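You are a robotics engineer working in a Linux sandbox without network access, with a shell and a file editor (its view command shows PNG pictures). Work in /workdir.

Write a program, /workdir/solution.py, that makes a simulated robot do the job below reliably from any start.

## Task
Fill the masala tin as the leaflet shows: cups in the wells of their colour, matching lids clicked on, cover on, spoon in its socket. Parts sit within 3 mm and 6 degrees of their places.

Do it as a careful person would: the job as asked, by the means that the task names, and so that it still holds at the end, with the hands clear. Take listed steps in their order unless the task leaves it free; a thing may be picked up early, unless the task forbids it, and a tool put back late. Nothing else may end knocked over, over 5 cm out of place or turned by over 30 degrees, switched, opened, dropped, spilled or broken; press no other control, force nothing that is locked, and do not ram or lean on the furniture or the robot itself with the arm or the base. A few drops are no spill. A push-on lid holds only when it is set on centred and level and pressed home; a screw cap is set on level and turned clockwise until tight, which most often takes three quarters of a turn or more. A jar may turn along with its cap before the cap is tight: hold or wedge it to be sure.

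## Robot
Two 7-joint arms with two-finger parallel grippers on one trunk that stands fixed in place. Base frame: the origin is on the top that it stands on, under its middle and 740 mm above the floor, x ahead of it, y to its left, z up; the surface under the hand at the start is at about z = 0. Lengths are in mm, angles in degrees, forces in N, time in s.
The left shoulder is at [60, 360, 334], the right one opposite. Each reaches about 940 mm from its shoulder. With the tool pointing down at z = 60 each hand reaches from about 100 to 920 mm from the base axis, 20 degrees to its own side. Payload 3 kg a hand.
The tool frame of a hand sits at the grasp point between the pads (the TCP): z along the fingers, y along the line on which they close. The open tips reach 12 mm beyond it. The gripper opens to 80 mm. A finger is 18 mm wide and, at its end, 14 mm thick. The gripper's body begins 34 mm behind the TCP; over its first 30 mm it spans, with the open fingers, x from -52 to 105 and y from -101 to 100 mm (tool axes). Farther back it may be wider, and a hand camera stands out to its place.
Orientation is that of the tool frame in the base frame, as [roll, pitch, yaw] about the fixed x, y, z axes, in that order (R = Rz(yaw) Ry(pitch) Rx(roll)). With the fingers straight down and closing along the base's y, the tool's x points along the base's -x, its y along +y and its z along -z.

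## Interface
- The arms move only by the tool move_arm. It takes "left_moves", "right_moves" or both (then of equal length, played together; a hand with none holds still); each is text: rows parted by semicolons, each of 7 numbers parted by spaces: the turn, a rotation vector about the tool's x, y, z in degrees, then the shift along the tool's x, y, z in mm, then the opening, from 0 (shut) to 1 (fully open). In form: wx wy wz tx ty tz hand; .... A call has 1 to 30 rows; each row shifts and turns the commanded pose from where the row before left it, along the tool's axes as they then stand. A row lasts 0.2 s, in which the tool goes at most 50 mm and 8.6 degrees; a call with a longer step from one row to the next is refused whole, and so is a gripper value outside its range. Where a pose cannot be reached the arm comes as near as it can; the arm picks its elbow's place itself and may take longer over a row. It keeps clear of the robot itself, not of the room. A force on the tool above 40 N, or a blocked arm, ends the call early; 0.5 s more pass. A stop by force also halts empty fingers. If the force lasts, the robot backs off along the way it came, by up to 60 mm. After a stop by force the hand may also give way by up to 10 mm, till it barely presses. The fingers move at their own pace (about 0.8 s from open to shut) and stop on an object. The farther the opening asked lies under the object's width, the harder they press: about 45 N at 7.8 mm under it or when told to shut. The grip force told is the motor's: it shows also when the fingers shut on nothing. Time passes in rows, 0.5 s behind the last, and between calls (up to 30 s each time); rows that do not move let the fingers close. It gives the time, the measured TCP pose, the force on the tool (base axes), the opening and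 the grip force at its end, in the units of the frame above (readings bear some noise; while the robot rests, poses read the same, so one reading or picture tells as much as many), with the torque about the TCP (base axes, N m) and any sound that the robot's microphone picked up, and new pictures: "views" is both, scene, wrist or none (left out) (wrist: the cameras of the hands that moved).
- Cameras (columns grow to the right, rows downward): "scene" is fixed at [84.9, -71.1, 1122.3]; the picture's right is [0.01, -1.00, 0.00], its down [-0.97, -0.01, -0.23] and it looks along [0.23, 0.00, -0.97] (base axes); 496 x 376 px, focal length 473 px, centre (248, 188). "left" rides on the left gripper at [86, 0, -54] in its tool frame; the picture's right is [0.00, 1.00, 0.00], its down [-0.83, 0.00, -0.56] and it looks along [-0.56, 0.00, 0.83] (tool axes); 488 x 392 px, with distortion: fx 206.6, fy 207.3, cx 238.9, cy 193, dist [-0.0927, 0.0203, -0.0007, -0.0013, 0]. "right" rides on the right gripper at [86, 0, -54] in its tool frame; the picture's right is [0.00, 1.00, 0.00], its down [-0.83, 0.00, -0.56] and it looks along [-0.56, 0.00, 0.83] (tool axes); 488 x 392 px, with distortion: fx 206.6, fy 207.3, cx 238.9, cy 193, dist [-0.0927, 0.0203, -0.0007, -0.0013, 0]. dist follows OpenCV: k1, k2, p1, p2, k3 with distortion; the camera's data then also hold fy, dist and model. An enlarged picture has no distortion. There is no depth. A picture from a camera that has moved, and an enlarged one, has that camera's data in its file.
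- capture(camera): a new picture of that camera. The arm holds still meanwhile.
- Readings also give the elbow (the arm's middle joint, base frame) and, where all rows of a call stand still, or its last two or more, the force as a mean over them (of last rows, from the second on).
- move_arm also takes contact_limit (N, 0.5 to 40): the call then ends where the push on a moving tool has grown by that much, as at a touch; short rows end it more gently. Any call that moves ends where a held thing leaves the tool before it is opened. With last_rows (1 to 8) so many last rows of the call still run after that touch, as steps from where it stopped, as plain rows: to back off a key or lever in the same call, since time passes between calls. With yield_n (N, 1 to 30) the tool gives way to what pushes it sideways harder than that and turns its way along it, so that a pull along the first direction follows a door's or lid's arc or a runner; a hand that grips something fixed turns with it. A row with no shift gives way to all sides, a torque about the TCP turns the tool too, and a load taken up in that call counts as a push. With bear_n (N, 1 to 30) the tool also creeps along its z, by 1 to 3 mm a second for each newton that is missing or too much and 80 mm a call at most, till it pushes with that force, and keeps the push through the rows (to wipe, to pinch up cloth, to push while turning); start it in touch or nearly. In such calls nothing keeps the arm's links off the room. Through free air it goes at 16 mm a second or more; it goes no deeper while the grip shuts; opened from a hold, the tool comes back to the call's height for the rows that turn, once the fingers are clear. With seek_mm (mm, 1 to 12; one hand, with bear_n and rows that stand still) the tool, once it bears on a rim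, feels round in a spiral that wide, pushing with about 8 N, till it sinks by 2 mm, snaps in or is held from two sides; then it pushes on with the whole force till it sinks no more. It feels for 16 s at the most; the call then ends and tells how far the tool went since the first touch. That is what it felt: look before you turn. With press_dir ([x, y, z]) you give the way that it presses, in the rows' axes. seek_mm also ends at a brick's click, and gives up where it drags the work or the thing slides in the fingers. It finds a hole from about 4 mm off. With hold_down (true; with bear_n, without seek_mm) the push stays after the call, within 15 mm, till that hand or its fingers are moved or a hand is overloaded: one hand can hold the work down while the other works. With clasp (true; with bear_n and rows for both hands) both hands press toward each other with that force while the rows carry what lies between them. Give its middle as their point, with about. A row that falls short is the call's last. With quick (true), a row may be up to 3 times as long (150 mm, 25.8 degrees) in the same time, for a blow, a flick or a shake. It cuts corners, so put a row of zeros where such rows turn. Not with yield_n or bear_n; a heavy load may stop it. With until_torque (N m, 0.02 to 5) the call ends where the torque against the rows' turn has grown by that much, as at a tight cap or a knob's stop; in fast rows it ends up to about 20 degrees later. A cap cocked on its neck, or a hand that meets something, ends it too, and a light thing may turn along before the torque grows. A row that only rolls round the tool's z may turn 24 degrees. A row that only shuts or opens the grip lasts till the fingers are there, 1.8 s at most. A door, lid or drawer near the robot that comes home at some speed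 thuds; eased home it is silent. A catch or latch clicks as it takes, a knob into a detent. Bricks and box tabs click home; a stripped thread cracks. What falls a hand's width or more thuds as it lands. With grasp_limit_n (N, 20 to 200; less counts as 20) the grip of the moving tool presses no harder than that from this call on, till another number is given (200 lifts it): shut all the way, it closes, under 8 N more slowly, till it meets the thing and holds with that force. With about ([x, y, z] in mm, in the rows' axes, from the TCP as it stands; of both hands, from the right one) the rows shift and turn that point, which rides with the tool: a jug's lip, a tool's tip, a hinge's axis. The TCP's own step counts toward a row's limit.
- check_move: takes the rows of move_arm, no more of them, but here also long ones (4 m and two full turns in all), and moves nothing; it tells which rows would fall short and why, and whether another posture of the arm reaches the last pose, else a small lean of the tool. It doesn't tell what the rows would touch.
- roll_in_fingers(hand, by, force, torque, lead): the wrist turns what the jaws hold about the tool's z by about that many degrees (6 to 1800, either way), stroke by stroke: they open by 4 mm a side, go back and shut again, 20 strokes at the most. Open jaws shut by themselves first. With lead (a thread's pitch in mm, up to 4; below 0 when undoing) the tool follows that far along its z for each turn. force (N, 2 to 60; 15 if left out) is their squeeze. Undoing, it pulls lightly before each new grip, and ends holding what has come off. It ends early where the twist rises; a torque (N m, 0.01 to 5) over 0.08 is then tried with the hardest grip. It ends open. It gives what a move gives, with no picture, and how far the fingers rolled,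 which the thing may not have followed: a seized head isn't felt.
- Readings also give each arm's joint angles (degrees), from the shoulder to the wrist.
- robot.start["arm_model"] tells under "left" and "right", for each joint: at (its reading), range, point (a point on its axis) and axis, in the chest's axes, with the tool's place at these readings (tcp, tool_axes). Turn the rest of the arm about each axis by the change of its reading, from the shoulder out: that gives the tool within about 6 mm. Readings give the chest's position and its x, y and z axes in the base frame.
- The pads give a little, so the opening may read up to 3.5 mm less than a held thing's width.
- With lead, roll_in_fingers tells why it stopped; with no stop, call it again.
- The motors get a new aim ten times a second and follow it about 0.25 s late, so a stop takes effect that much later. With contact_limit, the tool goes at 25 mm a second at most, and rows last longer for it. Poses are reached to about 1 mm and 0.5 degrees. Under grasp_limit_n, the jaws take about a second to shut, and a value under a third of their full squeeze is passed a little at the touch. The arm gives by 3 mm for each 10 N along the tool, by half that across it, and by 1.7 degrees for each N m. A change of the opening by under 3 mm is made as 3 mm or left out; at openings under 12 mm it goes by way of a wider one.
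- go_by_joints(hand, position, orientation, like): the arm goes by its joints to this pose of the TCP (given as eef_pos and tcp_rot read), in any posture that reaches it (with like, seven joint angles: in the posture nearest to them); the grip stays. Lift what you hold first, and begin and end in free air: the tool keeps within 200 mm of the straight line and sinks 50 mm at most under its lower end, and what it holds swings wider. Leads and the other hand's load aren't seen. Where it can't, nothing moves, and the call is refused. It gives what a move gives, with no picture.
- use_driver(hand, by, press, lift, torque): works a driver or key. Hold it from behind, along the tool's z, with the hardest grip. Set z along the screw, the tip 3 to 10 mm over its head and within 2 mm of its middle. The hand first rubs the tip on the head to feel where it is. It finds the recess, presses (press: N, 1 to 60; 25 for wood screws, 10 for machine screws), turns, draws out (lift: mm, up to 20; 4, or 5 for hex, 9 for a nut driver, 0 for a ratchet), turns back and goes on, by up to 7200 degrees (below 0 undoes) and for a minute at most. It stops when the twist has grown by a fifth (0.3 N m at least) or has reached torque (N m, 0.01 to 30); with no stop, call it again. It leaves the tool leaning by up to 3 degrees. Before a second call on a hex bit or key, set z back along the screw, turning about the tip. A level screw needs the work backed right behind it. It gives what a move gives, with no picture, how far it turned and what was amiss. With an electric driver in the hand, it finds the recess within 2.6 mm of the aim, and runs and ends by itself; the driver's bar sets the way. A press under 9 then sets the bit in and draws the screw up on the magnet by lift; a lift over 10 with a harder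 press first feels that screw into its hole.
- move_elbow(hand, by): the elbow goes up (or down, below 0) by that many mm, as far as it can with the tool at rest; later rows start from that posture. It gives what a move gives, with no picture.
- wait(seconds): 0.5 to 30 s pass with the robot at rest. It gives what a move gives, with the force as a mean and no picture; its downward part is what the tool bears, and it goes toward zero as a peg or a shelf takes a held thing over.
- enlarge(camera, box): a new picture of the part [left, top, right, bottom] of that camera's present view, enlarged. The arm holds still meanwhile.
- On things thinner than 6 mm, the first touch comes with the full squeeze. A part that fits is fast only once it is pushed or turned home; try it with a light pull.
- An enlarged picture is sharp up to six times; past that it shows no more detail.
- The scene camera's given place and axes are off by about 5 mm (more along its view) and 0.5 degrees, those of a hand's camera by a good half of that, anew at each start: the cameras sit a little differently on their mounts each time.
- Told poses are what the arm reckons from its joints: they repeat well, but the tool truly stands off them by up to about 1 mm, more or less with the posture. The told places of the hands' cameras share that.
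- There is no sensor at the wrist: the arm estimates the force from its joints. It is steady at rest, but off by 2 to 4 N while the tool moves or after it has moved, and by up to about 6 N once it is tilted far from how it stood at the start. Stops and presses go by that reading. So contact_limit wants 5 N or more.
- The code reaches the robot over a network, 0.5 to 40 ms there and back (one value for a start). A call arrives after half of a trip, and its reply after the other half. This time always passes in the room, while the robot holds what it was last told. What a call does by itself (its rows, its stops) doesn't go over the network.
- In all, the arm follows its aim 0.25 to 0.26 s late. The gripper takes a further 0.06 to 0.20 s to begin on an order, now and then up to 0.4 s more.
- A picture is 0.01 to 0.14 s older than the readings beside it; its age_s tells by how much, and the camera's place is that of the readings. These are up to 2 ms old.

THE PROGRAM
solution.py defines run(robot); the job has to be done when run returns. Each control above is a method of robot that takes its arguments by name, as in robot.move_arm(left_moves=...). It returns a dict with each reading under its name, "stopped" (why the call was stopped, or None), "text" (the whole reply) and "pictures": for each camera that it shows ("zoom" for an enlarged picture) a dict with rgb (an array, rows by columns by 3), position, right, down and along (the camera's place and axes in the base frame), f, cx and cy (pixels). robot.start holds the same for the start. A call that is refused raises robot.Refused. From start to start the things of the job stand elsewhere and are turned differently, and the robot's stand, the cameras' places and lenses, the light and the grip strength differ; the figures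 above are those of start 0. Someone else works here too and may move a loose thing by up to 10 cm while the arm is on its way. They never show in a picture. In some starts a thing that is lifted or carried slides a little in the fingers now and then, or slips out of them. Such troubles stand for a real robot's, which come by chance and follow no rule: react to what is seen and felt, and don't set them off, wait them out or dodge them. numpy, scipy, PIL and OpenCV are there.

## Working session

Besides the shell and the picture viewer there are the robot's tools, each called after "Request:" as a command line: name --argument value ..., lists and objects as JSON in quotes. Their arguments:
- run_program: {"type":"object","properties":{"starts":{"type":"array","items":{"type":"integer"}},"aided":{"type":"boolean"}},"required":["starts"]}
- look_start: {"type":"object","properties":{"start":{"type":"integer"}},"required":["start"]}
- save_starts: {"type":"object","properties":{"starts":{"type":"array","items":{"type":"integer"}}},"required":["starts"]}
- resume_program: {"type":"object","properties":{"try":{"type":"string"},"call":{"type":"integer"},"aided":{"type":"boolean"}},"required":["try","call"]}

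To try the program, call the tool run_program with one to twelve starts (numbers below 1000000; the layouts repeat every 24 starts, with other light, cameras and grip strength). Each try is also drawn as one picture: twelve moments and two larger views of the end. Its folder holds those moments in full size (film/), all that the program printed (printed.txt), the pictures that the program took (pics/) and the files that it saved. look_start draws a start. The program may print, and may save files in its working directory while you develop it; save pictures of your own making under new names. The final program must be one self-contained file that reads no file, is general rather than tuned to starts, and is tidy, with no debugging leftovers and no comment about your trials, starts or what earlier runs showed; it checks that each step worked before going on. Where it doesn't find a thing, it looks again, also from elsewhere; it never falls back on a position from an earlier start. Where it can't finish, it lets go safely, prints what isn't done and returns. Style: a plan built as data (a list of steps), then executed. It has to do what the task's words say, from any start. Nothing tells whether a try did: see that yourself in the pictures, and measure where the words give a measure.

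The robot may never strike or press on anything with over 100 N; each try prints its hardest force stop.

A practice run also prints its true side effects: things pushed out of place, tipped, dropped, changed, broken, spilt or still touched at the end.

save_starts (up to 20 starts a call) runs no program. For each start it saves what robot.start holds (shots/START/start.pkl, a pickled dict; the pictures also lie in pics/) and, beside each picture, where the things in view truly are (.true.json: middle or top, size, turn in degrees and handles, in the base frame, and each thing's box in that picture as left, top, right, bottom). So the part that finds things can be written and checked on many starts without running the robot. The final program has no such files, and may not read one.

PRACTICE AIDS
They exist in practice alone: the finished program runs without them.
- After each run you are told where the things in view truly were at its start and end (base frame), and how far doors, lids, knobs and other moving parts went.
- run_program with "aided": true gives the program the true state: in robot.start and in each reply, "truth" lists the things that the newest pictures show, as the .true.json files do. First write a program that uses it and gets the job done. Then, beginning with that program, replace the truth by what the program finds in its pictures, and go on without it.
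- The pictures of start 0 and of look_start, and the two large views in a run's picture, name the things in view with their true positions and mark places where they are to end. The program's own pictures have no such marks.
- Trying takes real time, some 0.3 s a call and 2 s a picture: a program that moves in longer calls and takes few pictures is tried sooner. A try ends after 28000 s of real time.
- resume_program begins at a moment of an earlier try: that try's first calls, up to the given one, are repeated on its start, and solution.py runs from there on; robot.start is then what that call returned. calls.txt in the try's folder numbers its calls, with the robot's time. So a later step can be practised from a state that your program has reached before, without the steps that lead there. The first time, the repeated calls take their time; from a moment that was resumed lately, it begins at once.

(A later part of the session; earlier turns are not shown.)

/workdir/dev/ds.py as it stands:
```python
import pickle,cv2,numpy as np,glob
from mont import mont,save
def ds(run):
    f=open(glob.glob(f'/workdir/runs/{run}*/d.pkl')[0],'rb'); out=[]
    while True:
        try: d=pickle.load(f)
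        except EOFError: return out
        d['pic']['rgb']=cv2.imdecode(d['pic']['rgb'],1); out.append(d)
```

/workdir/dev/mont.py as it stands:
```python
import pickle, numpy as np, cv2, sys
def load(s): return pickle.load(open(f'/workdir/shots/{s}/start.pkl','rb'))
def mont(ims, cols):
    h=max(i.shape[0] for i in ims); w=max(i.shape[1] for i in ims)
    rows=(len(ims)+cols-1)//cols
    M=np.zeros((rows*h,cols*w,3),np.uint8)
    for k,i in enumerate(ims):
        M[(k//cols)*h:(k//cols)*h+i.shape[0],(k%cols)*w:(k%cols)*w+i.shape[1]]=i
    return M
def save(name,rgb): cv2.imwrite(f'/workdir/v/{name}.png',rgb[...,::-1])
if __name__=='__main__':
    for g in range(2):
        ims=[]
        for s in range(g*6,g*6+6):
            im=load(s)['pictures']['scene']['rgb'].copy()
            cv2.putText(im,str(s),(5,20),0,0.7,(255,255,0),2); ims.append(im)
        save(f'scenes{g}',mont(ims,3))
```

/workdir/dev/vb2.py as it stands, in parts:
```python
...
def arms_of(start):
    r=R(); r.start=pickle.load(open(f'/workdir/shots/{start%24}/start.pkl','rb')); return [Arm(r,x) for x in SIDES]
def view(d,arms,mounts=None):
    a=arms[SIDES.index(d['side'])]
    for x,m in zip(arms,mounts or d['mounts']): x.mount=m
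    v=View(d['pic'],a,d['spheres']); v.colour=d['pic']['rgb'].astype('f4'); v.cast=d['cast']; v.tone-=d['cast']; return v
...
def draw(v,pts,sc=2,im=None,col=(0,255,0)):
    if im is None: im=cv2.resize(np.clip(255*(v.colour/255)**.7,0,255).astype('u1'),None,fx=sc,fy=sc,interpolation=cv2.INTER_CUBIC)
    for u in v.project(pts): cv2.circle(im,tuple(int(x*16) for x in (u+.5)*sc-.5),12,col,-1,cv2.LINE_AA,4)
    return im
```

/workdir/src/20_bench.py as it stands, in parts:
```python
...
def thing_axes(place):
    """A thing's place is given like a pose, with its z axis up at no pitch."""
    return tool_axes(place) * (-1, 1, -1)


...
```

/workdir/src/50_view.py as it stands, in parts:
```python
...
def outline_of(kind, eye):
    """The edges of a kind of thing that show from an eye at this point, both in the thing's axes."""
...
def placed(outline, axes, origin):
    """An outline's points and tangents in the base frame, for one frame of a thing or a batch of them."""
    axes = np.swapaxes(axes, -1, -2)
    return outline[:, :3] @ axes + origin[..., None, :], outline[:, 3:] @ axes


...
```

```bash
cd /workdir; grep -v '^      ' runs/029_start40/log.txt | cut -c1-200 | head -50
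```

```text
# STEP draw the hands back 0
# STEP find the parts 2.90
#  find None 5s ['tin:[-1.8 -2.8  0. ]', 'cover:[-1.   0.4  0. ]', 'spoon:LOST', 'masala cup:LOST', 'fennel cup:LOST', 'chilli cup:LOST', 'turmeric cup:LOST', 'coriander cup:LOST', 'cumin cup:LOST', '
#  calib 8 [[0.1, 3.0, 0.8], [2.4, 0.1, -4.6]] [358.3,-133.1,0.0,30.7,0.0] [-0.5 -0.5  0. ] tilt 0
#  wells [358.3,-133.1,0.0,270.7,0.0] [358.7,-132.5,0.0,-89.0,0.0] {'masala': 0, 'fennel': -30, 'chilli': 30, 'turmeric': 90, 'coriander': 150, 'cumin': -150, 'mustard': -90} Leaflet(foot=array([628.,
#  find None 10s ['cover:[-0.3  0.1  0. ]', 'spoon:[0.4 0.8 0. ] tilt 90.0 yaw', 'masala cup:[-0.6  0.5  0. ]', 'fennel cup:[-3.1 -1.2  0. ]', 'chilli cup:[-5.8 -1.4  0. ]', 'turmeric cup:[-0.8 -2.6  
# STEP lay the spoon ready 60.80
#  take spoon right [533.2,-137.9,6.0,280.1,0.0] lean 0 turn 0 h 280.09 merit 50.88 to [290.0,78.0,14.0,405.0,0.0]
    confirm spoon True 0.82 0.04 by [0.4,-2.3,0.0,-2.3] err [ 0.4 -1.6  0. ] tilt 90.0 yaw -155.0
    confirm spoon True 0.78 0.08 by [0.2,-2.3,0.0,0.6] err [ 0.7 -3.9  0. ] tilt 90.0 yaw -155.0
# STEP masala cup into its well 98.20
## FAKE TIN [-29.6,-67.8,0.0,3.0,0.0]
#  take masala cup left [486.4,113.5,0.0,0.0,0.0] lean 0.00 turn 0.00 h 285.00 merit 49.91 to [328.7,-200.9,36.0,288.7,0.0]
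    confirm masala cup True 0.90 0.14 by [0.9,-0.7,0.0,0.0] err [ 0.4 -0.1  0. ] tilt 0
    confirm coriander cup True 0.83 0.04 by [0.2,-2.6,0.0,0.0] err [-0.8 -0.5  0. ] tilt 0
    confirm cumin cup True 0.78 0.04 by [-0.3,-0.3,0.0,0.0] err [-0.8 -2.7  0. ] tilt 0
    confirm masala cup True 0.87 0.18 by [0.4,0.2,0.0,0.0] err [0.8 0.1 0. ] tilt 0
    in hand [0.86, 0.87] [0.3,1.0,1.3,0.0,0.2] err [-0.2  0.7  1.6] tilt 0
    confirm tin True 0.45 0.00 by [-3.8,8.2,0.0,-3.0] err [-33.9 -60.1   0. ] tilt 0
#  lower False dz 3.63 dxy [0.8,0.4] snap False
    in hand [0.85, 0.84] [-0.1,-0.4,0.2,0.0,-0.2] err [0.2 0.5 1.3] tilt 0
    confirm tin True 0.46 0.00 by [-0.0,-0.5,0.0,0.0] err [-33.9 -60.6   0. ] tilt 0
#  lower True dz 1.86 dxy [0.3,2.3] snap False
#   is_home masala cup True 0.87 [-1.5,0.5] err [ 1.8 -1.1  0. ] tilt 0
# STEP fennel cup into its well 147.50
#  take fennel cup left [465.9,223.8,0.0,0.0,0.0] lean 0.00 turn 0.00 h 300.00 merit 48.89 to [291.0,-253.2,36.0,255.6,0.0]
    confirm fennel cup True 0.81 0.17 by [2.9,0.5,0.0,0.0] err [-0.2 -0.7  0. ] tilt 0
    confirm coriander cup True 0.86 0.19 by [0.2,-1.5,0.0,0.0] err [-0.6 -2.   0. ] tilt 0
    confirm coriander lid True 0.94 0.06 by [-0.5,0.4,0.0,0.0] err ?
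    confirm fennel cup True 0.79 0.24 by [0.5,-0.2,0.0,0.0] err [ 0.4 -0.9  0. ] tilt 0
    in hand [0.81, 0.81] [0.8,0.5,1.1,0.0,-0.0] err [0.9 0.  1.2] tilt 0
##  confirm tin False 0.08 0.00 by [0.2,1.8,0.0,0.7] err [-32.2 -60.6   0. ] tilt 0
## PRINT 161.50 fennel cup into its well: the tin isn't where it was
#  find None 7s ['tin:[ 357. -134.    0.] [ 0.2 -2.   0. ] tilt 0']
#  calib 8 [[0.2, 2.9, 0.9], [2.5, 0.1, -4.7]] [356.5,-133.2,0.0,269.8,0.0] [-0.5 -0.7  0. ] tilt 0
#  take fennel cup left [500.9,107.5,0.0,269.8,0.0] lean 0.00 turn 0.00 h 284.80 merit 49.25 to [321.8,-192.8,36.0,254.8,0.0]
    confirm fennel cup True 0.80 0.16 by [-1.7,1.0,0.0,0.0] err [ 0.2 -0.5  0. ] tilt 0
    confirm cumin cup True 0.77 0.05 by [1.4,3.4,0.0,0.0] err [0.6 0.7 0. ] tilt 0
    confirm mustard cup True 0.82 0.11 by [1.8,-4.8,0.0,0.0] err [ 1.7 -2.1  0. ] tilt 0
    confirm fennel cup True 0.78 0.21 by [0.4,-0.1,0.0,0.0] err [ 0.5 -0.7  0. ] tilt 0
## PRINT 253.00 fennel cup into its well: the fennel cup slipped
## fallen fennel cup True 4 37s [525.2,101.0,0.0,0.0,0.0] true ([525.0, 101.0, 21.0], [0.0, 42.0], 0, True)
#  take fennel cup left [525.2,101.0,0.0,0.0,0.0] lean 0.00 turn 0.00 h 285.00 merit 49.25 to [321.8,-192.8,36.0,254.8,0.0]
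    confirm fennel cup True 0.82 0.16 by [-0.2,0.1,0.0,0.0] err [-0.   0.1  0. ] tilt 0
    confirm cumin cup True 0.80 0.06 by [0.8,-0.3,0.0,0.0] err [1.4 0.4 0. ] tilt 0
    confirm mustard cup True 0.81 0.10 by [-0.3,0.4,0.0,0.0] err [ 1.4 -1.7  0. ] tilt 0
    confirm fennel cup True 0.82 0.20 by [0.3,-0.5,0.0,0.0] err [ 0.3 -0.4  0. ] tilt 0
    in hand [0.78, 0.76] [1.0,1.6,1.2,0.0,0.2] err [0.3 0.8 1.1] tilt 0
    confirm tin True 0.74 0.00 by [0.2,0.3,0.0,0.0] err [-0.3 -0.4  0. ] tilt 0
#  lower False dz 43.10 dxy [0.8,-0.1] snap False
```

```bash
cd /workdir && for s in 27 34; do echo == $s; awk '/# STEP cover/{p=1} p' runs/029_start$s/log.txt | grep -v '^      '| cut -c1-220 | head -40; done
```

```text
== 27
# STEP cover onto the tin 696.90
#  take cover right [474.5,-179.3,0.0,0.0,0.0] lean 0.00 turn 0.00 h 75.00 merit 55.00 to [350.2,109.7,93.0,74.9,0.0]
    confirm cover True 0.90 0.00 by [0.5,-0.9,0.0,0.0] err [ 0.1 -1.3  0. ] tilt 0
    confirm cover True 0.91 0.00 by [-0.1,-0.3,0.0,0.0] err [-0.  -1.6  0. ] tilt 0
## DROP cover [428.0,-71.2,163.0,435.0,0.0]
## PRINT 714.90 cover onto the tin: the cover slipped
## fallen cover True 4 18s [416.8,-23.2,25.6,-35.4,12.7] true ([425.0, -29.0, 67.0], [-11.0, 145.0], 13, True)
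## fallen cover True 4 15s [417.0,-23.9,25.6,-36.2,12.6] true ([425.0, -29.0, 67.0], [-11.0, 145.0], 13, True)
#  take cover right [417.0,-23.9,25.6,-36.2,12.6] lean 0.00 turn 0.00 h 98.78 merit 54.85 to [350.2,109.7,93.0,104.9,0.0]
    confirm cover True 0.84 0.00 by [0.7,-1.1,0.0,0.0] err [-7.2  4.  36.6] tilt 13
    confirm cover True 0.85 0.00 by [-0.1,-0.2,0.0,0.0] err [-7.3  3.9 36.6] tilt 13
## PRINT 800.80 cover onto the tin: the cover slipped
## fallen cover True 4 17s [417.0,-25.0,25.3,-37.3,12.7] true ([425.0, -30.0, 67.0], [-10.0, 145.0], 13, True)
#  take cover right [417.0,-25.0,25.3,-37.3,12.7] lean 0.00 turn 0.00 h 97.66 merit 54.82 to [350.2,109.7,93.0,104.9,0.0]
    confirm cover True 0.85 0.00 by [0.5,-1.0,0.0,0.0] err [-7.5  4.  35.3] tilt 13
    confirm cover True 0.84 0.00 by [0.1,-0.0,0.0,0.0] err [-7.4  4.  35.3] tilt 13
## SLID in hand [0.16, 0.29] [2.0,0.9,-19.8,0.0,-3.8] err [ 8.2  0.3 -1.7] tilt 9
    confirm tin True 0.64 0.00 by [-0.3,-0.3,0.0,-0.2] err [-0.1 -0.1  0. ] tilt 0
#  lower True dz -5.47 dxy [-8.0,-5.6] snap False
##  is_home cover False 0.32 [3.1,3.6] err [11.9  0.4  6. ] tilt 7
##  confirm tin False 0.25 0.00 by [-7.8,-6.0,0.0,2.6] err [-0.1 -0.1  0. ] tilt 0
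## PRINT 874.70 cover onto the tin: the cover doesn't sit right
## fallen cover True 4 18s [343.0,109.2,25.0,-174.8,7.1] true ([338.0, 109.0, 68.0], [10.0, 125.0], 7, True)
#  find None 3s ['tin:LOST']
#  find None 4s ['tin:LOST']
#  find None 2s ['tin:LOST']
## PRINT 1019.70 cover onto the tin: not found: tin
#  find None 3s ['tin:LOST']
#  find None 4s ['tin:LOST']
#  find None 3s ['tin:LOST']
## PRINT 1128.80 cover onto the tin: not found: tin
#  find None 3s ['tin:LOST']
#  find None 4s ['tin:LOST']
#  find None 3s ['tin:LOST']
## PRINT 1236.00 cover onto the tin: not found: tin
#  find None 3s ['tin:LOST']
#  find None 5s ['tin:LOST']
#  find None 3s ['tin:LOST']
## PRINT 1345.10 cover onto the tin: not found: tin
#  find None 3s ['tin:LOST']
== 34
# STEP cover onto the tin 919.80
#  take cover right [465.8,-556.1,0.0,0.0,0.0] lean 0.00 turn 0.00 h 15.00 merit 42.38 to [368.0,-187.9,93.0,13.6,0.0]
    confirm cover True 0.93 0.00 by [-2.2,-0.6,0.0,0.0] err [-1.4 -0.6  0. ] tilt 0
    confirm cover True 0.89 0.00 by [-0.2,-0.3,0.0,0.0] err [-1.6 -0.9  0. ] tilt 0
## DROP cover [377.8,-224.7,163.0,1093.7,0.0]
## PRINT 939.40 cover onto the tin: the cover slipped
## fallen cover True 4 20s [375.6,-194.6,23.7,-47.2,11.4] true ([381.0, -202.0, 66.0], [-10.0, 141.0], 12, True)
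#  take cover right [375.6,-194.6,23.7,-47.2,11.4] lean 0.00 turn 0.00 h 12.78 merit 45.62 to [368.0,-187.9,93.0,13.6,0.0]
    confirm cover True 0.91 0.00 by [-0.6,-0.4,0.0,0.0] err [-6.   7.  33.7] tilt 12
    confirm cover True 0.82 0.00 by [-0.6,-0.2,0.0,0.0] err [-6.6  6.8 33.7] tilt 12
## SLID in hand [0.21, 0.31] [4.3,-2.1,-21.5,0.0,-4.3] err [ 4.6 -7.7 -2. ] tilt 9
    confirm tin True 0.58 0.00 by [0.6,-0.8,0.0,-0.0] err [1.1 0.9 0. ] tilt 0
#  lower True dz -3.67 dxy [-5.4,4.4] snap False
##  is_home cover False 0.27 [-1.3,-2.1] err [  3.6 -23.7  19. ] tilt 13
##  confirm tin False 0.28 0.00 by [-0.9,0.0,0.0,-0.2] err [1.1 0.9 0. ] tilt 0
## PRINT 1015.80 cover onto the tin: the cover doesn't sit right
## fallen cover True 4 19s [366.9,-174.8,25.0,97.3,12.1] true ([365.0, -165.0, 67.0], [-3.0, 137.0], 13, True)
#  find None 3s ['tin:LOST']
#  find None 5s ['tin:LOST']
#  find None 2s ['tin:LOST']
## PRINT 1153.10 cover onto the tin: not found: tin
#  find None 3s ['tin:LOST']
#  find None 4s ['tin:LOST']
#  find None 3s ['tin:LOST']
## PRINT 1257.20 cover onto the tin: not found: tin
#  find None 3s ['tin:LOST']
#  find None 5s ['tin:LOST']
#  find None 2s ['tin:LOST']
## PRINT 1364.10 cover onto the tin: not found: tin
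#  find None 3s ['tin:LOST']
#  find None 5s ['tin:LOST']
#  find None 2s ['tin:LOST']
## PRINT 1467.30 cover onto the tin: not found: tin
#  find None 3s ['tin:LOST']
#  find None 4s ['tin:LOST']
#  find None 2s ['tin:LOST']
## PRINT 1570.70 cover onto the tin: not found: tin
#  find None 2s ['tin:LOST']
#  find None 4s ['tin:LOST']
#  find None 3s ['tin:LOST']
```

```bash
cd /workdir && for s in 36 38; do echo == $s; grep -v '^      ' runs/029_start$s/log.txt | grep -A6 'STEP lay' | cut -c1-200;  awk '/# STEP cover/{p=1} p' runs/029_start$s/log.txt | grep -v '^      '| cut -c1-220 | head -44; done; grep -B12 -A12 'held up' runs/029_start38/log.txt | cut -c1-260
```

```text
== 36
# STEP lay the spoon ready 60.50
#  take spoon left [540.4,53.9,6.0,248.9,0.0] lean 0 turn 0 h 248.90 merit 54.40 to [500.0,-62.0,14.0,225.0,0.0]
    confirm spoon True 0.80 0.12 by [-2.4,-2.7,0.0,0.3] err [-1.4 -0.5  0. ] tilt 90.0 yaw 177.0
    confirm spoon True 0.74 0.05 by [-0.7,-1.0,0.0,0.8] err [-1.9 -1.5  0. ] tilt 90.0 yaw 177.0
# STEP masala cup into its well 100.80
   plan aside 7s True
#  take masala cup left [238.6,461.7,0.0,0.0,0.0] lean 45 turn 0.00 h 15.00 merit 38.75 to [504.2,572.2,34.2,45.0,45.0]
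# STEP cover onto the tin 752.10
#  take cover right [496.6,-301.8,0.0,0.0,0.0] lean 0.00 turn 0.00 h 60.00 merit 55.00 to [353.6,57.3,93.0,60.1,0.0]
    confirm cover True 0.90 0.00 by [0.1,-2.9,0.0,0.0] err [ 0.7 -0.8  0. ] tilt 0
    confirm cover True 0.91 0.00 by [0.0,-0.3,0.0,0.0] err [ 0.7 -1.1  0. ] tilt 0
## DROP cover [453.7,-195.2,163.0,60.0,0.0]
## PRINT 767.80 cover onto the tin: the cover slipped
## fallen cover True 4 22s [443.5,-157.3,5.9,-127.1,2.7] true ([441.0, -160.0, 49.0], [-2.0, 100.0], 3, True)
## fallen cover True 4 16s [444.0,-157.3,6.1,-113.1,2.9] true ([441.0, -160.0, 49.0], [-2.0, 100.0], 3, True)
#  take cover right [444.0,-157.3,6.1,-113.1,2.9] lean 0.00 turn 0.00 h 66.87 merit 54.83 to [353.6,57.3,93.0,60.1,0.0]
    confirm cover True 0.89 0.00 by [-0.9,-1.0,0.0,0.0] err [2.1 1.7 8.1] tilt 3
    confirm cover True 0.88 0.00 by [0.0,-0.3,0.0,0.0] err [2.1 1.3 8.1] tilt 3
    in hand [0.69, 0.47] [-0.8,0.8,0.0,0.0,-0.5] err [-0.5  0.9  1. ] tilt 0
    confirm tin True 0.66 0.00 by [-0.6,0.8,0.0,0.1] err [1.  0.7 0. ] tilt 0
#  lower True dz -0.11 dxy [-1.1,-0.2] snap False
#   is_home cover True 0.83 [0.7,-0.6] err [-0.   0.2  0. ] tilt 0
# STEP spoon into its socket 863.90
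#  take spoon right [500.1,-62.9,6.0,225.1,0.0] lean 0.00 turn 0.00 h 185.10 merit 42.62 to [450.0,-25.7,205.7,90.0,-45.0]
    confirm spoon True 0.78 0.07 by [1.7,2.7,0.0,0.1] err [1.  0.9 0. ] tilt 90.0 yaw 155.0
    confirm spoon True 0.79 0.07 by [0.5,0.7,0.0,-0.3] err [1.4 1.6 0. ] tilt 90.0 yaw 155.0
## DROP spoon [462.5,-35.0,173.7,833.8,-33.8]
## PRINT 885.40 spoon into its socket: the spoon slipped
#  find None 4s ['spoon:[577. -57.   6.] [0.2 3.8 0. ] tilt 92.0 yaw -15.0']
#  take spoon right [576.6,-56.6,6.0,302.2,0.0] lean 0.00 turn 0.00 h 322.16 merit 46.30 to [450.0,-25.7,205.7,450.0,-45.0]
    confirm spoon True 0.73 0.05 by [-2.3,0.5,0.0,-2.0] err [-2.4  4.1  0. ] tilt 92.0 yaw -15.0
    confirm spoon True 0.65 0.07 by [-1.0,0.6,0.0,-0.5] err [-3.5  4.7  0. ] tilt 92.0 yaw -15.0
## SLID in hand [0.26, 0.4] [-1.5,2.3,-5.2,0.0,11.3] err [ -0.6  -1.  -10.1] tilt 47.0 yaw -95.0
## PRINT 942.10 spoon into its socket: the spoon's bowl wasn't between the fingers
#  take spoon right [469.7,-91.4,6.0,449.6,0.0] lean 0.00 turn 0.00 h 449.65 merit 54.99 to [450.0,-25.7,205.7,450.0,-45.0]
    confirm spoon True 0.68 0.07 by [6.5,5.4,0.0,-4.7] err [ 1.4 -3.6  0. ] tilt 92.0 yaw 24.0
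    confirm spoon True 0.61 0.13 by [0.4,2.2,0.0,-0.0] err [ 1.9 -1.4  0. ] tilt 92.0 yaw 24.0
## SLID in hand [0.29, 0.44] [-0.2,0.6,-9.8,0.0,6.8] err [ -0.2   1.2 -11. ] tilt 46.0 yaw -83.0
## PRINT 984.50 spoon into its socket: the spoon's bowl wasn't between the fingers
#  take spoon right [500.4,-182.0,6.0,449.6,0.0] lean 0.00 turn 0.00 h 449.62 merit 53.99 to [450.0,-25.7,205.7,450.0,-45.0]
    confirm spoon True 0.64 0.14 by [-0.6,4.8,0.0,3.5] err [ 2.1 -3.7  0. ] tilt 92.0 yaw 56.0
    confirm spoon True 0.61 0.13 by [0.1,1.2,0.0,0.0] err [ 2.2 -2.5  0. ] tilt 92.0 yaw 56.0
## SLID in hand [0.32, 0.44] [-1.1,2.4,-6.1,0.0,6.3] err [-0.5  1.9 -9.2] tilt 47.0 yaw -85.0
## SLID in hand [0.44, 0.63] [-0.6,1.6,0.3,0.0,0.1] err [-0.2 -6.4 -3.4] tilt 5.0 yaw 94.0
    confirm tin True 0.79 0.00 by [-0.2,1.3,0.0,-0.3] err [0.8 1.9 0. ] tilt 0
## PRINT 1047.40 spoon into its socket: the spoon slipped
#  find None 4s ['spoon:[412. -80.   6.] [0.8 6.6 0. ] tilt 90.0 yaw -161.0']
   plan aside 8s False
## PRINT 1065.20 spoon into its socket: no way to take the spoon
   plan aside 7s False
## PRINT 1065.20 spoon into its socket: no way to take the spoon
== 38
# STEP lay the spoon ready 92.80
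#  take spoon left [519.4,188.9,6.0,273.1,0.0] lean 0 turn 0 h 273.15 merit 52.30 to [500.0,100.0,14.0,225.0,0.0]
    confirm spoon True 0.82 0.13 by [1.3,-2.1,0.0,-2.4] err [-0.2 -1.8  0. ] tilt 90.0 yaw -162.0
    confirm spoon True 0.74 0.06 by [0.1,-1.0,0.0,0.2] err [-0.  -2.7  0. ] tilt 90.0 yaw -162.0
# STEP masala cup into its well 123.80
#  take masala cup left [358.0,404.3,0.0,0.0,0.0] lean 15 turn 0.00 h 15.00 merit 45.15 to [413.0,370.0,32.8,0.0,15.0]
    confirm masala cup True 0.72 0.09 by [-1.8,-3.5,0.0,0.0] err [-1.9 -1.3  0. ] tilt 0
# STEP cover onto the tin 751.80
#  take cover right [413.8,-111.7,0.0,0.0,0.0] lean 0.00 turn 0.00 h 75.00 merit 54.99 to [350.6,209.5,93.0,74.6,0.0]
    confirm cover True 0.94 0.00 by [1.4,-0.9,0.0,0.0] err [-0.8 -0.6  0. ] tilt 0
    confirm cover True 0.92 0.00 by [-0.1,-0.5,0.0,0.0] err [-0.9 -1.1  0. ] tilt 0
## DROP cover [350.6,209.5,163.0,434.6,0.0]
## PRINT 767.60 cover onto the tin: the cover slipped
## fallen cover True 4 22s [346.7,210.7,24.6,170.7,3.6] true ([344.0, 212.0, 67.0], [13.0, 122.0], 4, True)
#  take cover right [346.7,210.7,24.6,170.7,3.6] lean 0.00 turn 0.00 h 470.68 merit 54.85 to [350.6,209.5,93.0,464.6,0.0]
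    confirm cover True 0.93 0.00 by [-0.5,-0.4,0.0,0.0] err [ 2.2 -1.7 11.6] tilt 4
    confirm cover True 0.90 0.00 by [0.6,0.3,0.0,0.0] err [ 2.8 -1.4 11.6] tilt 4
## SLID in hand [0.29, 0.47] [4.3,-0.9,-2.3,0.0,1.6] err [ 1.9 -2.1  5.7] tilt 3
    confirm tin True 0.70 0.00 by [-1.7,0.6,0.0,-0.1] err [-1.1 -0.4  0. ] tilt 0
#  lower True dz 0.32 dxy [1.6,-0.1] snap False
#   is_home cover True 0.91 [-0.7,-0.6] err [-0.1  0.1  0. ] tilt 0
# STEP spoon into its socket 839.90
## FAKE TIN [52.1,-32.9,0.0,8.4,0.0]
   plan aside 8s False
## PRINT 839.90 spoon into its socket: no way to take the spoon
   plan aside 7s False
## PRINT 839.90 spoon into its socket: no way to take the spoon
   plan aside 7s False
## PRINT 839.90 spoon into its socket: no way to take the spoon
   plan aside 6s False
## PRINT 839.90 spoon into its socket: no way to take the spoon
   plan aside 7s False
## PRINT 839.90 spoon into its socket: no way to take the spoon
   plan aside 8s False
## PRINT 839.90 spoon into its socket: no way to take the spoon
   plan aside 8s False
## PRINT 839.90 spoon into its socket: no way to take the spoon
   plan aside 7s False
## PRINT 839.90 spoon into its socket: no way to take the spoon
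   plan aside 7s False
## PRINT 839.90 spoon into its socket: no way to take the spoon
   plan aside 7s False
## PRINT 839.90 spoon into its socket: no way to take the spoon
# STEP hands clear 839.90
## PRINT 874.00 Not done: spoon into its socket; hands clear
# END 874.00 ['tin:[ 51.  -33.3   0. ] tilt 0', 'cover:[ 52.  -32.8   0. ] tilt 0', 'spoon:[-1.8 -2.8  0. ] tilt 90.0 yaw 153.0']
      r go_b 503.20 [475.9,87.6,275.2,433.6,-23.4] F [1.0,-0.8,0.7] w 36.20  
      r go_b 504.80 [188.2,234.5,104.0,464.8,-30.2] F [0.6,-0.3,-0.9] w 36.20  
      pic 89
      pic 90
    confirm turmeric lid True 0.88 0.15 by [-0.2,-1.1,0.0,0.0] err [-0.7 -1.1  0. ] tilt 0
      r move 505.90 [187.7,233.6,103.7,465.4,-29.8] F [0.3,0.1,-0.7] w 36.20  
      r move 508.80 [181.9,255.6,51.7,465.4,-29.8] F [0.4,-0.3,-0.1] w 36.20 {'contact_limit': 8.0} 
      pic 91
    confirm turmeric lid True 0.83 0.19 by [0.2,0.9,0.0,0.0] err [-0.5 -0.2  0. ] tilt 0
      r move 510.60 [178.1,270.8,25.1,465.4,-29.8] F [0.6,-0.1,0.2] w 36.20 {'contact_limit': 8.0} 
      r move 511.80 [178.1,270.8,25.1,465.4,-29.8] F [0.6,0.1,-0.1] w 13.20  
      r move 513.10 [177.8,270.3,73.7,465.4,-29.8] F [0.4,-0.4,-0.9] w 13.20  ['stopped in row 4 (left hand): the arm was blocked (arm near the other arm); the commanded pose is now the measured one']
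## PRINT 513.10 turmeric lid onto its cup: the right arm was held up: stopped in row 4 (left hand): the arm was blocked (arm near the other arm); the commanded pose is now the measured one
      r move 517.70 [593.6,-205.3,99.8,495.1,-29.7] F [0.4,0.6,-1.1] w 13.20  
      r move 520.80 [592.9,-204.9,35.9,495.1,-29.8] F [0.4,-0.8,-0.2] w 13.20 {'contact_limit': 8.0} 
      r move 522.60 [593.8,-204.7,25.0,495.1,-29.7] F [0.1,-1.4,0.5] w 13.20 {'contact_limit': 6} ["stopped in row 6 (right hand): the force on the tool changed by as much as was asked; the commanded pose now lies on the row's line, as far along as the tool go
      r move 524.10 [592.8,-204.4,25.1,495.6,-29.8] F [0.3,-1.7,-0.1] w 22.00  
      r move 525.40 [593.1,-204.4,103.5,495.5,-29.7] F [0.8,0.7,-1.1] w 22.00  
#  take turmeric lid right [589.5,-200.3,0.0,134.6,0.0] lean 0.00 turn 0.00 h 464.65 merit 39.99 to [419.3,209.2,64.0,464.4,0.0]
      r move 526.70 [593.2,-204.4,103.4,495.6,-29.8] F [1.0,0.7,-1.0] w 36.00  
      r go_b 529.70 [379.4,40.0,300.1,480.1,0.2] F [-0.3,-0.2,0.3] w 36.00  
      r go_b 531.20 [589.2,-200.9,103.6,464.9,-0.2] F [0.1,0.1,0.6] w 36.00  
      pic 92
      pic 93
    confirm turmeric lid True 0.93 0.05 by [-0.9,-0.0,0.0,0.0] err [-0.4 -0.3  0. ] tilt 0
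```

```bash
cd /workdir && for s in 36 38; do grep -h "stopped" runs/029_start$s/log.txt | grep -v 'changed by as much' | cut -c1-330; done; grep -B8 -A3 'PRINT 1047' runs/029_start36/log.txt | cut -c1-250; echo; cat runs/02[5-9]*/log.txt | grep 'confirm tin' | awk '{for(i=1;i<=NF;i++) if($i=="tin"){print $(i+1), int($(i+2)*20)/20}}' | sort | uniq -c
```

```text
      l move 160.20 [351.6,59.0,36.4,345.2,-0.8] F [-0.7,-1.8,-3.7] w 48.20 {'bear_n': 12, 'seek_mm': 5} ['the left tool went since the first touch: [-1.0, 3.4, 0.1]', 'stopped in row 2 (left hand): it sank and bears again, or is held from two sides; the commanded pose is now the measured one']
      l move 462.00 [282.5,57.7,36.2,719.8,-1.0] F [-1.7,-1.1,-0.8] w 48.00 {'bear_n': 12, 'seek_mm': 5} ['the left tool went since the first touch: [0.7, -1.5, -9.7]', 'stopped in row 2 (left hand): the force on the tool passed its limit at 40 N (the readings are from after the stop); the commanded pose is now the measured one'
      l move 1047.40 [357.4,-78.0,119.3,630.1,-0.3] F [0.0,0.1,-2.2] w 0.00 {'bear_n': 12, 'seek_mm': 5} ['the left tool went since the first touch: [2.6, -2.2, -3.0]', 'stopped in row 2 (left hand): the held thing left the tool; the commanded pose is now the measured one']
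      l move 303.10 [383.7,268.4,35.5,254.1,-0.5] F [1.0,0.4,-0.4] w 48.20 {'bear_n': 12, 'seek_mm': 5} ['the left tool went since the first touch: [-0.2, 0.5, -9.0]', 'stopped in row 2 (left hand): it sank and bears again, or is held from two sides; the commanded pose is now the measured one']
      l move 350.70 [414.2,473.5,32.6,330.1,0.3] F [0.7,0.3,0.4] w 49.20  ['stopped in row 1 (left hand): the force on the tool passed its limit at 40 N (the readings are from after the stop); the commanded pose is now the measured one']
      r move 455.90 [315.9,151.2,64.2,405.1,4.3] F [-0.9,-0.7,3.7] w 13.20 {'bear_n': 28, 'seek_mm': 5} ['the right tool went since the first touch: [-1.0, -1.2, -2.2]', 'heard: snap', 'stopped in row 2 (right hand): it sank and bears again, or is held from two sides; the commanded pose is now the measured one']
      r move 513.10 [177.8,270.3,73.7,465.4,-29.8] F [0.4,-0.4,-0.9] w 13.20  ['stopped in row 4 (left hand): the arm was blocked (arm near the other arm); the commanded pose is now the measured one']
## PRINT 513.10 turmeric lid onto its cup: the right arm was held up: stopped in row 4 (left hand): the arm was blocked (arm near the other arm); the commanded pose is now the measured one
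      pic 185
      pic 186
## SLID in hand [0.44, 0.63] [-0.6,1.6,0.3,0.0,0.1] err [-0.2 -6.4 -3.4] tilt 5.0 yaw 94.0
    confirm tin True 0.79 0.00 by [-0.2,1.3,0.0,-0.3] err [0.8 1.9 0. ] tilt 0
      l move 1035.70 [353.8,-74.2,189.9,630.1,-0.2] F [-0.9,0.3,-1.0] w 21.10  
      l move 1038.90 [354.1,-74.5,130.5,630.1,-0.2] F [-1.1,0.5,-1.9] w 21.10 {'contact_limit': 8.0} 
      l move 1040.70 [354.6,-75.4,122.4,630.1,-0.2] F [-1.8,-0.6,-1.3] w 21.10 {'contact_limit': 8.0} ["stopped in row 6 (left hand): the force on the tool changed by as much as was asked; the commanded pose now lies on the row's line, as far along a
      l move 1047.40 [357.4,-78.0,119.3,630.1,-0.3] F [0.0,0.1,-2.2] w 0.00 {'bear_n': 12, 'seek_mm': 5} ['the left tool went since the first touch: [2.6, -2.2, -3.0]', 'stopped in row 2 (left hand): the held thing left the tool; the commanded pose i
## PRINT 1047.40 spoon into its socket: the spoon slipped
      l move 1048.30 [357.1,-78.4,150.2,630.2,-0.3] F [-1.5,1.4,-1.9] w 0.00  
      l move 1049.70 [357.1,-78.4,150.0,630.1,-0.2] F [-1.5,1.5,-2.0] w 79.70  
      l go_b 1052.00 [410.4,130.0,340.4,719.9,-0.1] F [-0.7,0.1,-1.0] w 79.70  

      4 False 0
      1 False 0.05
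      1 False 0.15
      2 False 0.25
      2 True 0.45
      1 True 0.5
     11 True 0.55
     23 True 0.6
     41 True 0.65
     76 True 0.7
     59 True 0.75
     60 True 0.8
     38 True 0.85
```

```bash
cd /workdir && cat dev/vb2.py; cat dev/p8.py; grep -A14 'DROP cover' runs/029_start27/log.txt | head -3 | cut -c1-200;  grep -B7 'PRINT 800.80' runs/029_start27/log.txt | cut -c1-250; grep -B12 'SLID' runs/029_start27/log.txt | cut -c1-200
```

```text
import glob,pickle,time,sys
exec(''.join(open(f).read() for f in sorted(glob.glob('/workdir/src/[0-7]*.py'))))
from ds import *
np.set_printoptions(suppress=True,linewidth=200,precision=1)
class R: pass
def arms_of(start):
    r=R(); r.start=pickle.load(open(f'/workdir/shots/{start%24}/start.pkl','rb')); return [Arm(r,x) for x in SIDES]
def view(d,arms,mounts=None):
    a=arms[SIDES.index(d['side'])]
    for x,m in zip(arms,mounts or d['mounts']): x.mount=m
    v=View(d['pic'],a,d['spheres']); v.colour=d['pic']['rgb'].astype('f4'); v.cast=d['cast']; v.tone-=d['cast']; return v
def views(D,idx,arms):
    out=[]
    for i in idx:
        v=view(D[i],arms,D[-1]['mounts'])
        if D[i]['zoom']: v.tone-=D[i-1]['cast']
        out.append(v)
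    return out
def bench_of(d):
    b=Bench()
    for n,(p,h,l) in d['things'].items():
        t=b.things[n]; t.place,t.home,t.lost=(None if p is None else p.copy()),h,l
    b.wells=d['wells']; b.leaflet=Leaflet(*d['leaflet']); return b
def tplace(d,n):
    t=d['truth'][n]; c=np.array(t['centre'][:2])
    if n=='tin': return np.r_[c-14.5*unit(t['yaw']),0,t['yaw'],0]
    return np.r_[c,t['foot_top_z'][0],0,0]
def draw(v,pts,sc=2,im=None,col=(0,255,0)):
    if im is None: im=cv2.resize(np.clip(255*(v.colour/255)**.7,0,255).astype('u1'),None,fx=sc,fy=sc,interpolation=cv2.INTER_CUBIC)
    for u in v.project(pts): cv2.circle(im,tuple(int(x*16) for x in (u+.5)*sc-.5),12,col,-1,cv2.LINE_AA,4)
    return im
from vb2 import *
import re,os
CASES=[('028_start27','coriander cup'),('028_start28','mustard cup'),('028_start34','turmeric lid'),('028_start36','chilli cup'),('028_start38','cumin cup'),('028_start40','cumin lid'),('027_start28','mustard cup'),('027_start36','cumin cup'),('027_start38','mustard cup')]
def stuck(run,n):
    f=f'/tmp/stuck_{run}.pkl'
    if not os.path.exists(f):
        d=ds(run)[-1]; d.pop('pic'); pickle.dump(d,open(f,'wb'))
    d=pickle.load(open(f,'rb')); b=bench_of(d); th=b.things[n]
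    l=[l for l in open(f'/workdir/runs/{run}/log.txt') if l.startswith('## fallen '+n)][-1]
    b.put(th,np.array(eval(re.search(r'\[[^]]*\]',l).group())))
    for t in b.things.values():
        if not t.home and t.kind=='cup' and t is not th and t.place[2]>2: b.put(t,np.array([130.,-400,0,0,0]))
    return Planner(arms_of(int(run[9:])),b),th
if __name__=='__main__':
  for run,n in CASES:
    P,th=stuck(run,n); print(run,n,th.place,'tin',P.bench.tin.place[:2],[(o.name,P.aside(o) is not None) for o in P.in_the_way(th)])
    turns=ALL_ROUND[np.abs(th.place[4]*unit(ALL_ROUND)[:,1])<10]
    print('   grasps',[(round(h.lean),sum(len(P.grasps(a,th,h,th.place[3]+turns)) for a in P.arms)) for h in holds_on(th)],flush=True)
## DROP cover [428.0,-71.2,163.0,435.0,0.0]
## PRINT 714.90 cover onto the tin: the cover slipped
      r move 715.60 [397.2,2.4,173.2,434.7,0.1] F [1.6,1.0,-0.3] w 0.00  
      r move 794.20 [433.1,-46.7,176.9,818.4,-8.9] F [1.3,0.5,0.2] w 55.40  
      r move 796.50 [431.6,-39.4,131.1,818.4,-8.9] F [1.6,1.5,0.5] w 55.40 {'contact_limit': 8.0} 
      pic 141
    confirm cover True 0.85 0.00 by [-0.1,-0.2,0.0,0.0] err [-7.3  3.9 36.6] tilt 13
      r move 798.30 [430.9,-35.4,101.4,818.4,-8.9] F [2.3,0.5,1.5] w 55.40 {'contact_limit': 8.0} 
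      r move 799.50 [430.8,-35.4,101.3,818.5,-8.9] F [2.7,1.3,0.9] w 29.50  
      r move 800.80 [431.3,-34.7,162.9,818.5,-8.9] F [1.4,1.7,0.5] w 0.00  ['stopped in row 3 (right hand): the held thing left the tool; the commanded pose is now the measured one']
## PRINT 800.80 cover onto the tin: the cover slipped
      pic 147
    confirm cover True 0.85 0.00 by [0.5,-1.0,0.0,0.0] err [-7.5  4.  35.3] tilt 13
      r move 843.10 [432.5,-47.9,175.2,1177.6,-8.9] F [1.7,0.0,-0.4] w 56.10  
      r move 845.40 [431.5,-40.5,129.7,1177.5,-8.8] F [1.0,0.8,-0.1] w 56.10 {'contact_limit': 8.0} 
      pic 148
    confirm cover True 0.84 0.00 by [0.1,-0.0,0.0,0.0] err [-7.4  4.  35.3] tilt 13
      r move 847.20 [430.8,-36.9,100.8,1177.6,-8.8] F [0.2,0.6,2.2] w 56.10 {'contact_limit': 8.0} 
      r move 848.30 [430.8,-36.2,100.3,1177.7,-8.9] F [1.4,0.8,-0.3] w 29.70  
      r move 849.40 [430.5,-36.8,162.0,1177.7,-8.9] F [0.9,0.7,-4.3] w 29.70  
      r move 850.80 [350.2,109.6,163.0,1184.8,0.1] F [0.8,-0.4,-4.7] w 29.70  
      pic 149
      pic 150
## SLID in hand [0.16, 0.29] [2.0,0.9,-19.8,0.0,-3.8] err [ 8.2  0.3 -1.7] tilt 9
```

```bash
cd /workdir && grep -B9 -A14 ' 350.70 ' runs/029_start38/log.txt | cut -c1-200; grep -h 'passed its limit' runs/02[0-9]*/log.txt | cut -c1-120 | head -20
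```

```text
      pic 65
      pic 66
    confirm mustard cup True 0.84 0.16 by [0.9,-0.6,0.0,0.0] err [-0.1 -0.3  0. ] tilt 0
    confirm mustard lid True 0.89 0.06 by [-1.4,-0.6,0.0,0.0] err [-0.2  1.9  0. ] tilt 0
      l move 345.60 [414.3,473.7,109.0,330.1,0.3] F [-0.1,-0.7,-0.7] w 60.20  
      l move 347.90 [413.9,474.0,62.4,330.1,0.3] F [0.5,0.0,-0.1] w 60.20 {'contact_limit': 8.0} 
      pic 67
    confirm mustard cup True 0.84 0.18 by [0.2,-0.5,0.0,0.0] err [ 0.1 -0.9  0. ] tilt 0
      l move 349.80 [414.2,473.3,32.4,330.1,0.3] F [0.3,0.3,2.1] w 60.20 {'contact_limit': 8.0} 
      l move 350.70 [414.2,473.5,32.6,330.1,0.3] F [0.7,0.3,0.4] w 49.20  ['stopped in row 1 (left hand): the force on the tool passed its limit at 40 N (the readings are from after the stop); the com
      l move 352.40 [414.4,474.0,98.7,330.2,0.3] F [1.4,-1.1,-0.5] w 49.20  
      l move 357.10 [592.7,-200.1,95.5,179.9,-0.1] F [1.1,0.0,-0.2] w 49.20  
      l move 359.90 [592.1,-199.2,41.9,180.0,-0.1] F [1.4,-0.7,-0.4] w 49.20 {'contact_limit': 8.0} 
      l move 361.40 [592.6,-199.5,36.1,180.0,0.0] F [2.4,-0.8,0.6] w 49.20 {'contact_limit': 6} ["stopped in row 5 (left hand): the force on the tool changed by as much as was asked; the commanded pos
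      l move 362.40 [591.6,-199.2,36.2,180.0,-0.1] F [1.7,-0.6,-0.2] w 58.00  
      l move 363.70 [592.4,-198.8,103.6,180.0,-0.1] F [1.3,-0.1,-1.3] w 58.00  
#  take mustard cup right [592.3,-199.5,0.0,179.9,0.0] lean 0.00 turn 0.00 h 389.90 merit 36.74 to [280.4,210.0,36.0,359.7,0.0]
      l go_b 366.70 [603.4,355.9,505.1,309.5,9.4] F [1.5,-1.5,0.2] w 58.00  
      l go_b 368.60 [340.0,500.4,600.4,385.0,-0.2] F [1.2,-0.6,0.1] w 58.00  
      r move 370.10 [340.0,-499.6,599.9,335.1,0.0] F [-0.1,0.8,1.0] w 58.20  
      r go_b 372.70 [592.2,-198.8,108.2,390.0,0.2] F [1.1,-0.5,0.7] w 58.20  
      pic 68
      pic 69
    confirm mustard cup True 0.80 0.11 by [-1.6,-0.2,0.0,0.0] err [-0.3  0.3  0. ] tilt 0
      r move 579.70 [277.0,-102.9,62.6,105.7,-0.1] F [-0.4,1.4,-0.7] w 13.30  ['stops so far: 1, the hardest at 65 N', '
      r move 451.90 [270.3,18.9,62.5,224.9,0.2] F [0.6,0.3,2.0] w 13.30  ['stops so far: 1, the hardest at 74 N', 'stopp
      l move 482.40 [340.6,16.8,62.7,344.9,0.1] F [-1.3,0.2,0.6] w 13.30  ['stops so far: 2, the hardest at 74 N', 'stop
      l move 558.40 [305.8,77.6,62.8,224.9,-0.1] F [-1.3,0.9,-0.1] w 13.30  ['stops so far: 3, the hardest at 78 N', 'st
      r move 441.50 [401.1,-123.6,62.7,107.3,0.1] F [-0.2,-0.1,1.3] w 13.30  ['stops so far: 1, the hardest at 41 N', 's
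      l move 605.30 [326.3,-4.8,62.7,243.2,0.0] F [-0.6,2.2,0.7] w 13.30  ['stops so far: 2, the hardest at 62 N', 'stop
      r move 290.30 [326.6,-121.3,36.3,528.5,-0.1] F [0.0,0.0,1.0] w 48.60 {'bear_n': 12, 'seek_mm': 5} ['the right tool
      r move 590.00 [257.8,-20.9,62.9,438.4,-0.2] F [-0.2,0.0,1.8] w 13.30  ['stops so far: 2, the hardest at 70 N', 'st
      l move 217.30 [200.1,-24.3,48.4,224.9,0.0] F [0.0,0.0,1.0] w 46.90  ['stopped in row 3 (left hand): the force on t
## PRINT 217.30 chilli cup into its well: the left arm was held up: stopped in row 3 (left hand): the force on the tool 
      l move 220.40 [290.1,-56.2,48.3,224.9,0.1] F [0.1,1.2,1.9] w 46.90  ['stopped in row 3 (left hand): the force on t
## PRINT 220.40 chilli cup into its well: the left arm was held up: stopped in row 3 (left hand): the force on the tool 
      l move 223.40 [200.1,-25.4,48.0,224.9,0.0] F [0.1,2.0,3.6] w 46.90  ['stopped in row 3 (left hand): the force on t
## PRINT 223.40 chilli cup into its well: the left arm was held up: stopped in row 3 (left hand): the force on the tool 
      l move 229.20 [200.1,-25.4,48.2,224.8,0.0] F [-0.9,-0.3,2.0] w 46.90  ['stopped in row 3 (left hand): the force on
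## PRINT 229.20 chilli cup into its well: the left arm was held up: stopped in row 3 (left hand): the force on the tool 
      l move 231.80 [200.7,-26.2,48.2,224.9,0.0] F [-0.3,0.7,0.0] w 46.60  ['stopped in row 3 (left hand): the force on 
## PRINT 231.80 chilli cup into its well: the left arm was held up: stopped in row 3 (left hand): the force on the tool 
      l move 311.90 [441.5,448.5,32.3,330.1,-0.0] F [-2.2,0.0,-0.7] w 49.20  ['stopped in row 1 (left hand): the force o
      l move 493.50 [386.1,166.3,62.6,343.8,-0.1] F [-0.2,0.5,-0.6] w 13.20 {'bear_n': 28} ['heard: snap', 'stopped in r
```

```bash
cd /workdir && cat dev/ds.py; grep -B8 'SLID in hand \[0.26' runs/029_start36/log.txt | grep pic; grep -B8 'SLID in hand \[0.29, 0.44' runs/029_start36/log.txt | grep pic; grep -B3 'confirm spoon' runs/029_start36/log.txt | grep -e pic -e confirm | cut -c1-60 | tr '\n' ' '; grep -h 'in hand' runs/029_start28/log.txt | tail -3
```

```text
import pickle,cv2,numpy as np,glob
from mont import mont,save
def ds(run):
    f=open(glob.glob(f'/workdir/runs/{run}*/d.pkl')[0],'rb'); out=[]
    while True:
        try: d=pickle.load(f)
        except EOFError: return out
        d['pic']['rgb']=cv2.imdecode(d['pic']['rgb'],1); out.append(d)
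      pic 167
      pic 168
      pic 169
      pic 170
      pic 174
      pic 175
      pic 176
      pic 177
      pic 14       pic 15     confirm spoon True 0.80 0.12 by [-2.4,-2.7,0.0,0.3] err        pic 16     confirm spoon True 0.74 0.05 by [-0.7,-1.0,0.0,0.8] err        pic 155       pic 156     confirm spoon True 0.78 0.07 by [1.7,2.7,0.0,0.1] err [1       pic 157     confirm spoon True 0.79 0.07 by [0.5,0.7,0.0,-0.3] err [       pic 164       pic 165     confirm spoon True 0.73 0.05 by [-2.3,0.5,0.0,-2.0] err        pic 166     confirm spoon True 0.65 0.07 by [-1.0,0.6,0.0,-0.5] err        pic 171       pic 172     confirm spoon True 0.68 0.07 by [6.5,5.4,0.0,-4.7] err [       pic 173     confirm spoon True 0.61 0.13 by [0.4,2.2,0.0,-0.0] err [       pic 178       pic 179     confirm spoon True 0.64 0.14 by [-0.6,4.8,0.0,3.5] err [       pic 180     confirm spoon True 0.61 0.13 by [0.1,1.2,0.0,0.0] err [      in hand [0.83, 0.83] [-1.1,0.1,0.2,0.0,-0.3] err [-1.  -0.2  0.9] tilt 0
    in hand [0.58, 0.54] [-0.0,-3.1,-1.3,0.0,-0.6] err [-0.1 -0.   1.8] tilt 45.0 yaw 90.0
    in hand [0.54, 0.63] [-0.9,-0.9,-0.2,0.0,-0.4] err [-0.4  0.6  0.5] tilt 1.0 yaw -92.0
```

```bash
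cd /workdir && cat dev/mont.py; cat > dev/s1.py <<'EOF'
from vb2 import *
D=ds('029_start36'); A=arms_of(36)
pickle.dump([D[i] for i in list(range(155,187))],open('/tmp/sp36.pkl','wb'))
ims=[]
for i in (156,165,168,170,175,177):
    d=D[i]; v=view(d,A); p=d['things']['spoon'][0]; ax=thing_axes(p)
    im=draw(v,placed(outline_of('spoon',(v.eye-p[:3])@ax),ax,p[:3])[0],1); ims.append(im)
save('a',mont(ims,3))
EOF
dev/py dev/s1.py
```

```text
import pickle, numpy as np, cv2, sys
def load(s): return pickle.load(open(f'/workdir/shots/{s}/start.pkl','rb'))
def mont(ims, cols):
    h=max(i.shape[0] for i in ims); w=max(i.shape[1] for i in ims)
    rows=(len(ims)+cols-1)//cols
    M=np.zeros((rows*h,cols*w,3),np.uint8)
    for k,i in enumerate(ims):
        M[(k//cols)*h:(k//cols)*h+i.shape[0],(k%cols)*w:(k%cols)*w+i.shape[1]]=i
    return M
def save(name,rgb): cv2.imwrite(f'/workdir/v/{name}.png',rgb[...,::-1])
if __name__=='__main__':
    for g in range(2):
        ims=[]
        for s in range(g*6,g*6+6):
            im=load(s)['pictures']['scene']['rgb'].copy()
            cv2.putText(im,str(s),(5,20),0,0.7,(255,255,0),2); ims.append(im)
        save(f'scenes{g}',mont(ims,3))
python3.13: can't open file '/workdir/dev/dev/s1.py': [Errno 2] No such file or directory
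```

View /workdir/v/a.png

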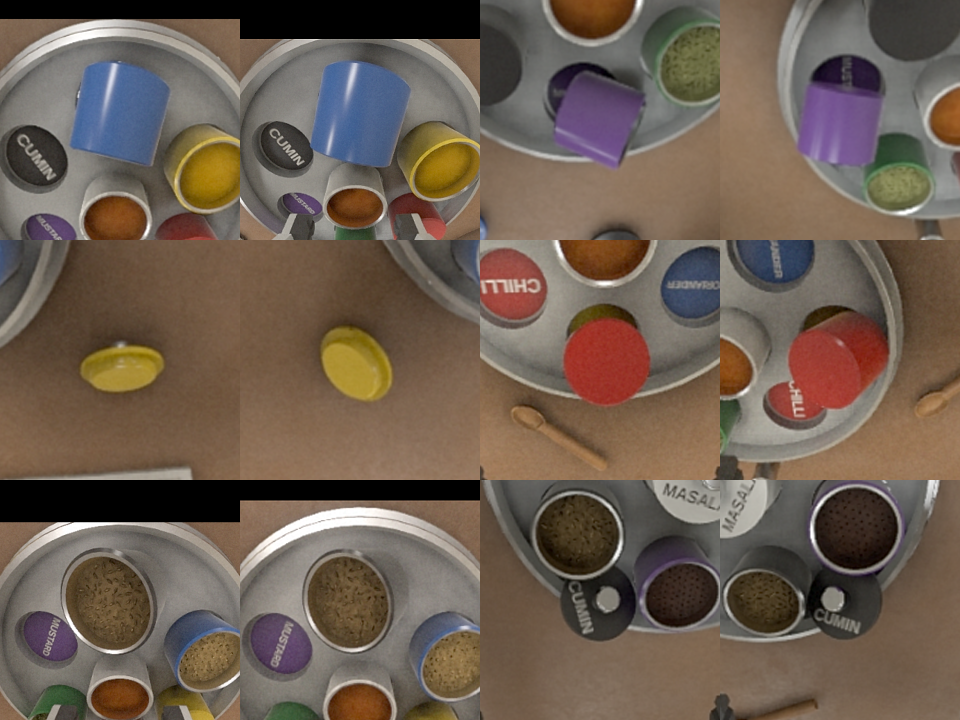

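```bash
cd /workdir && dev/py s1.py
```

```text
(no output)
```

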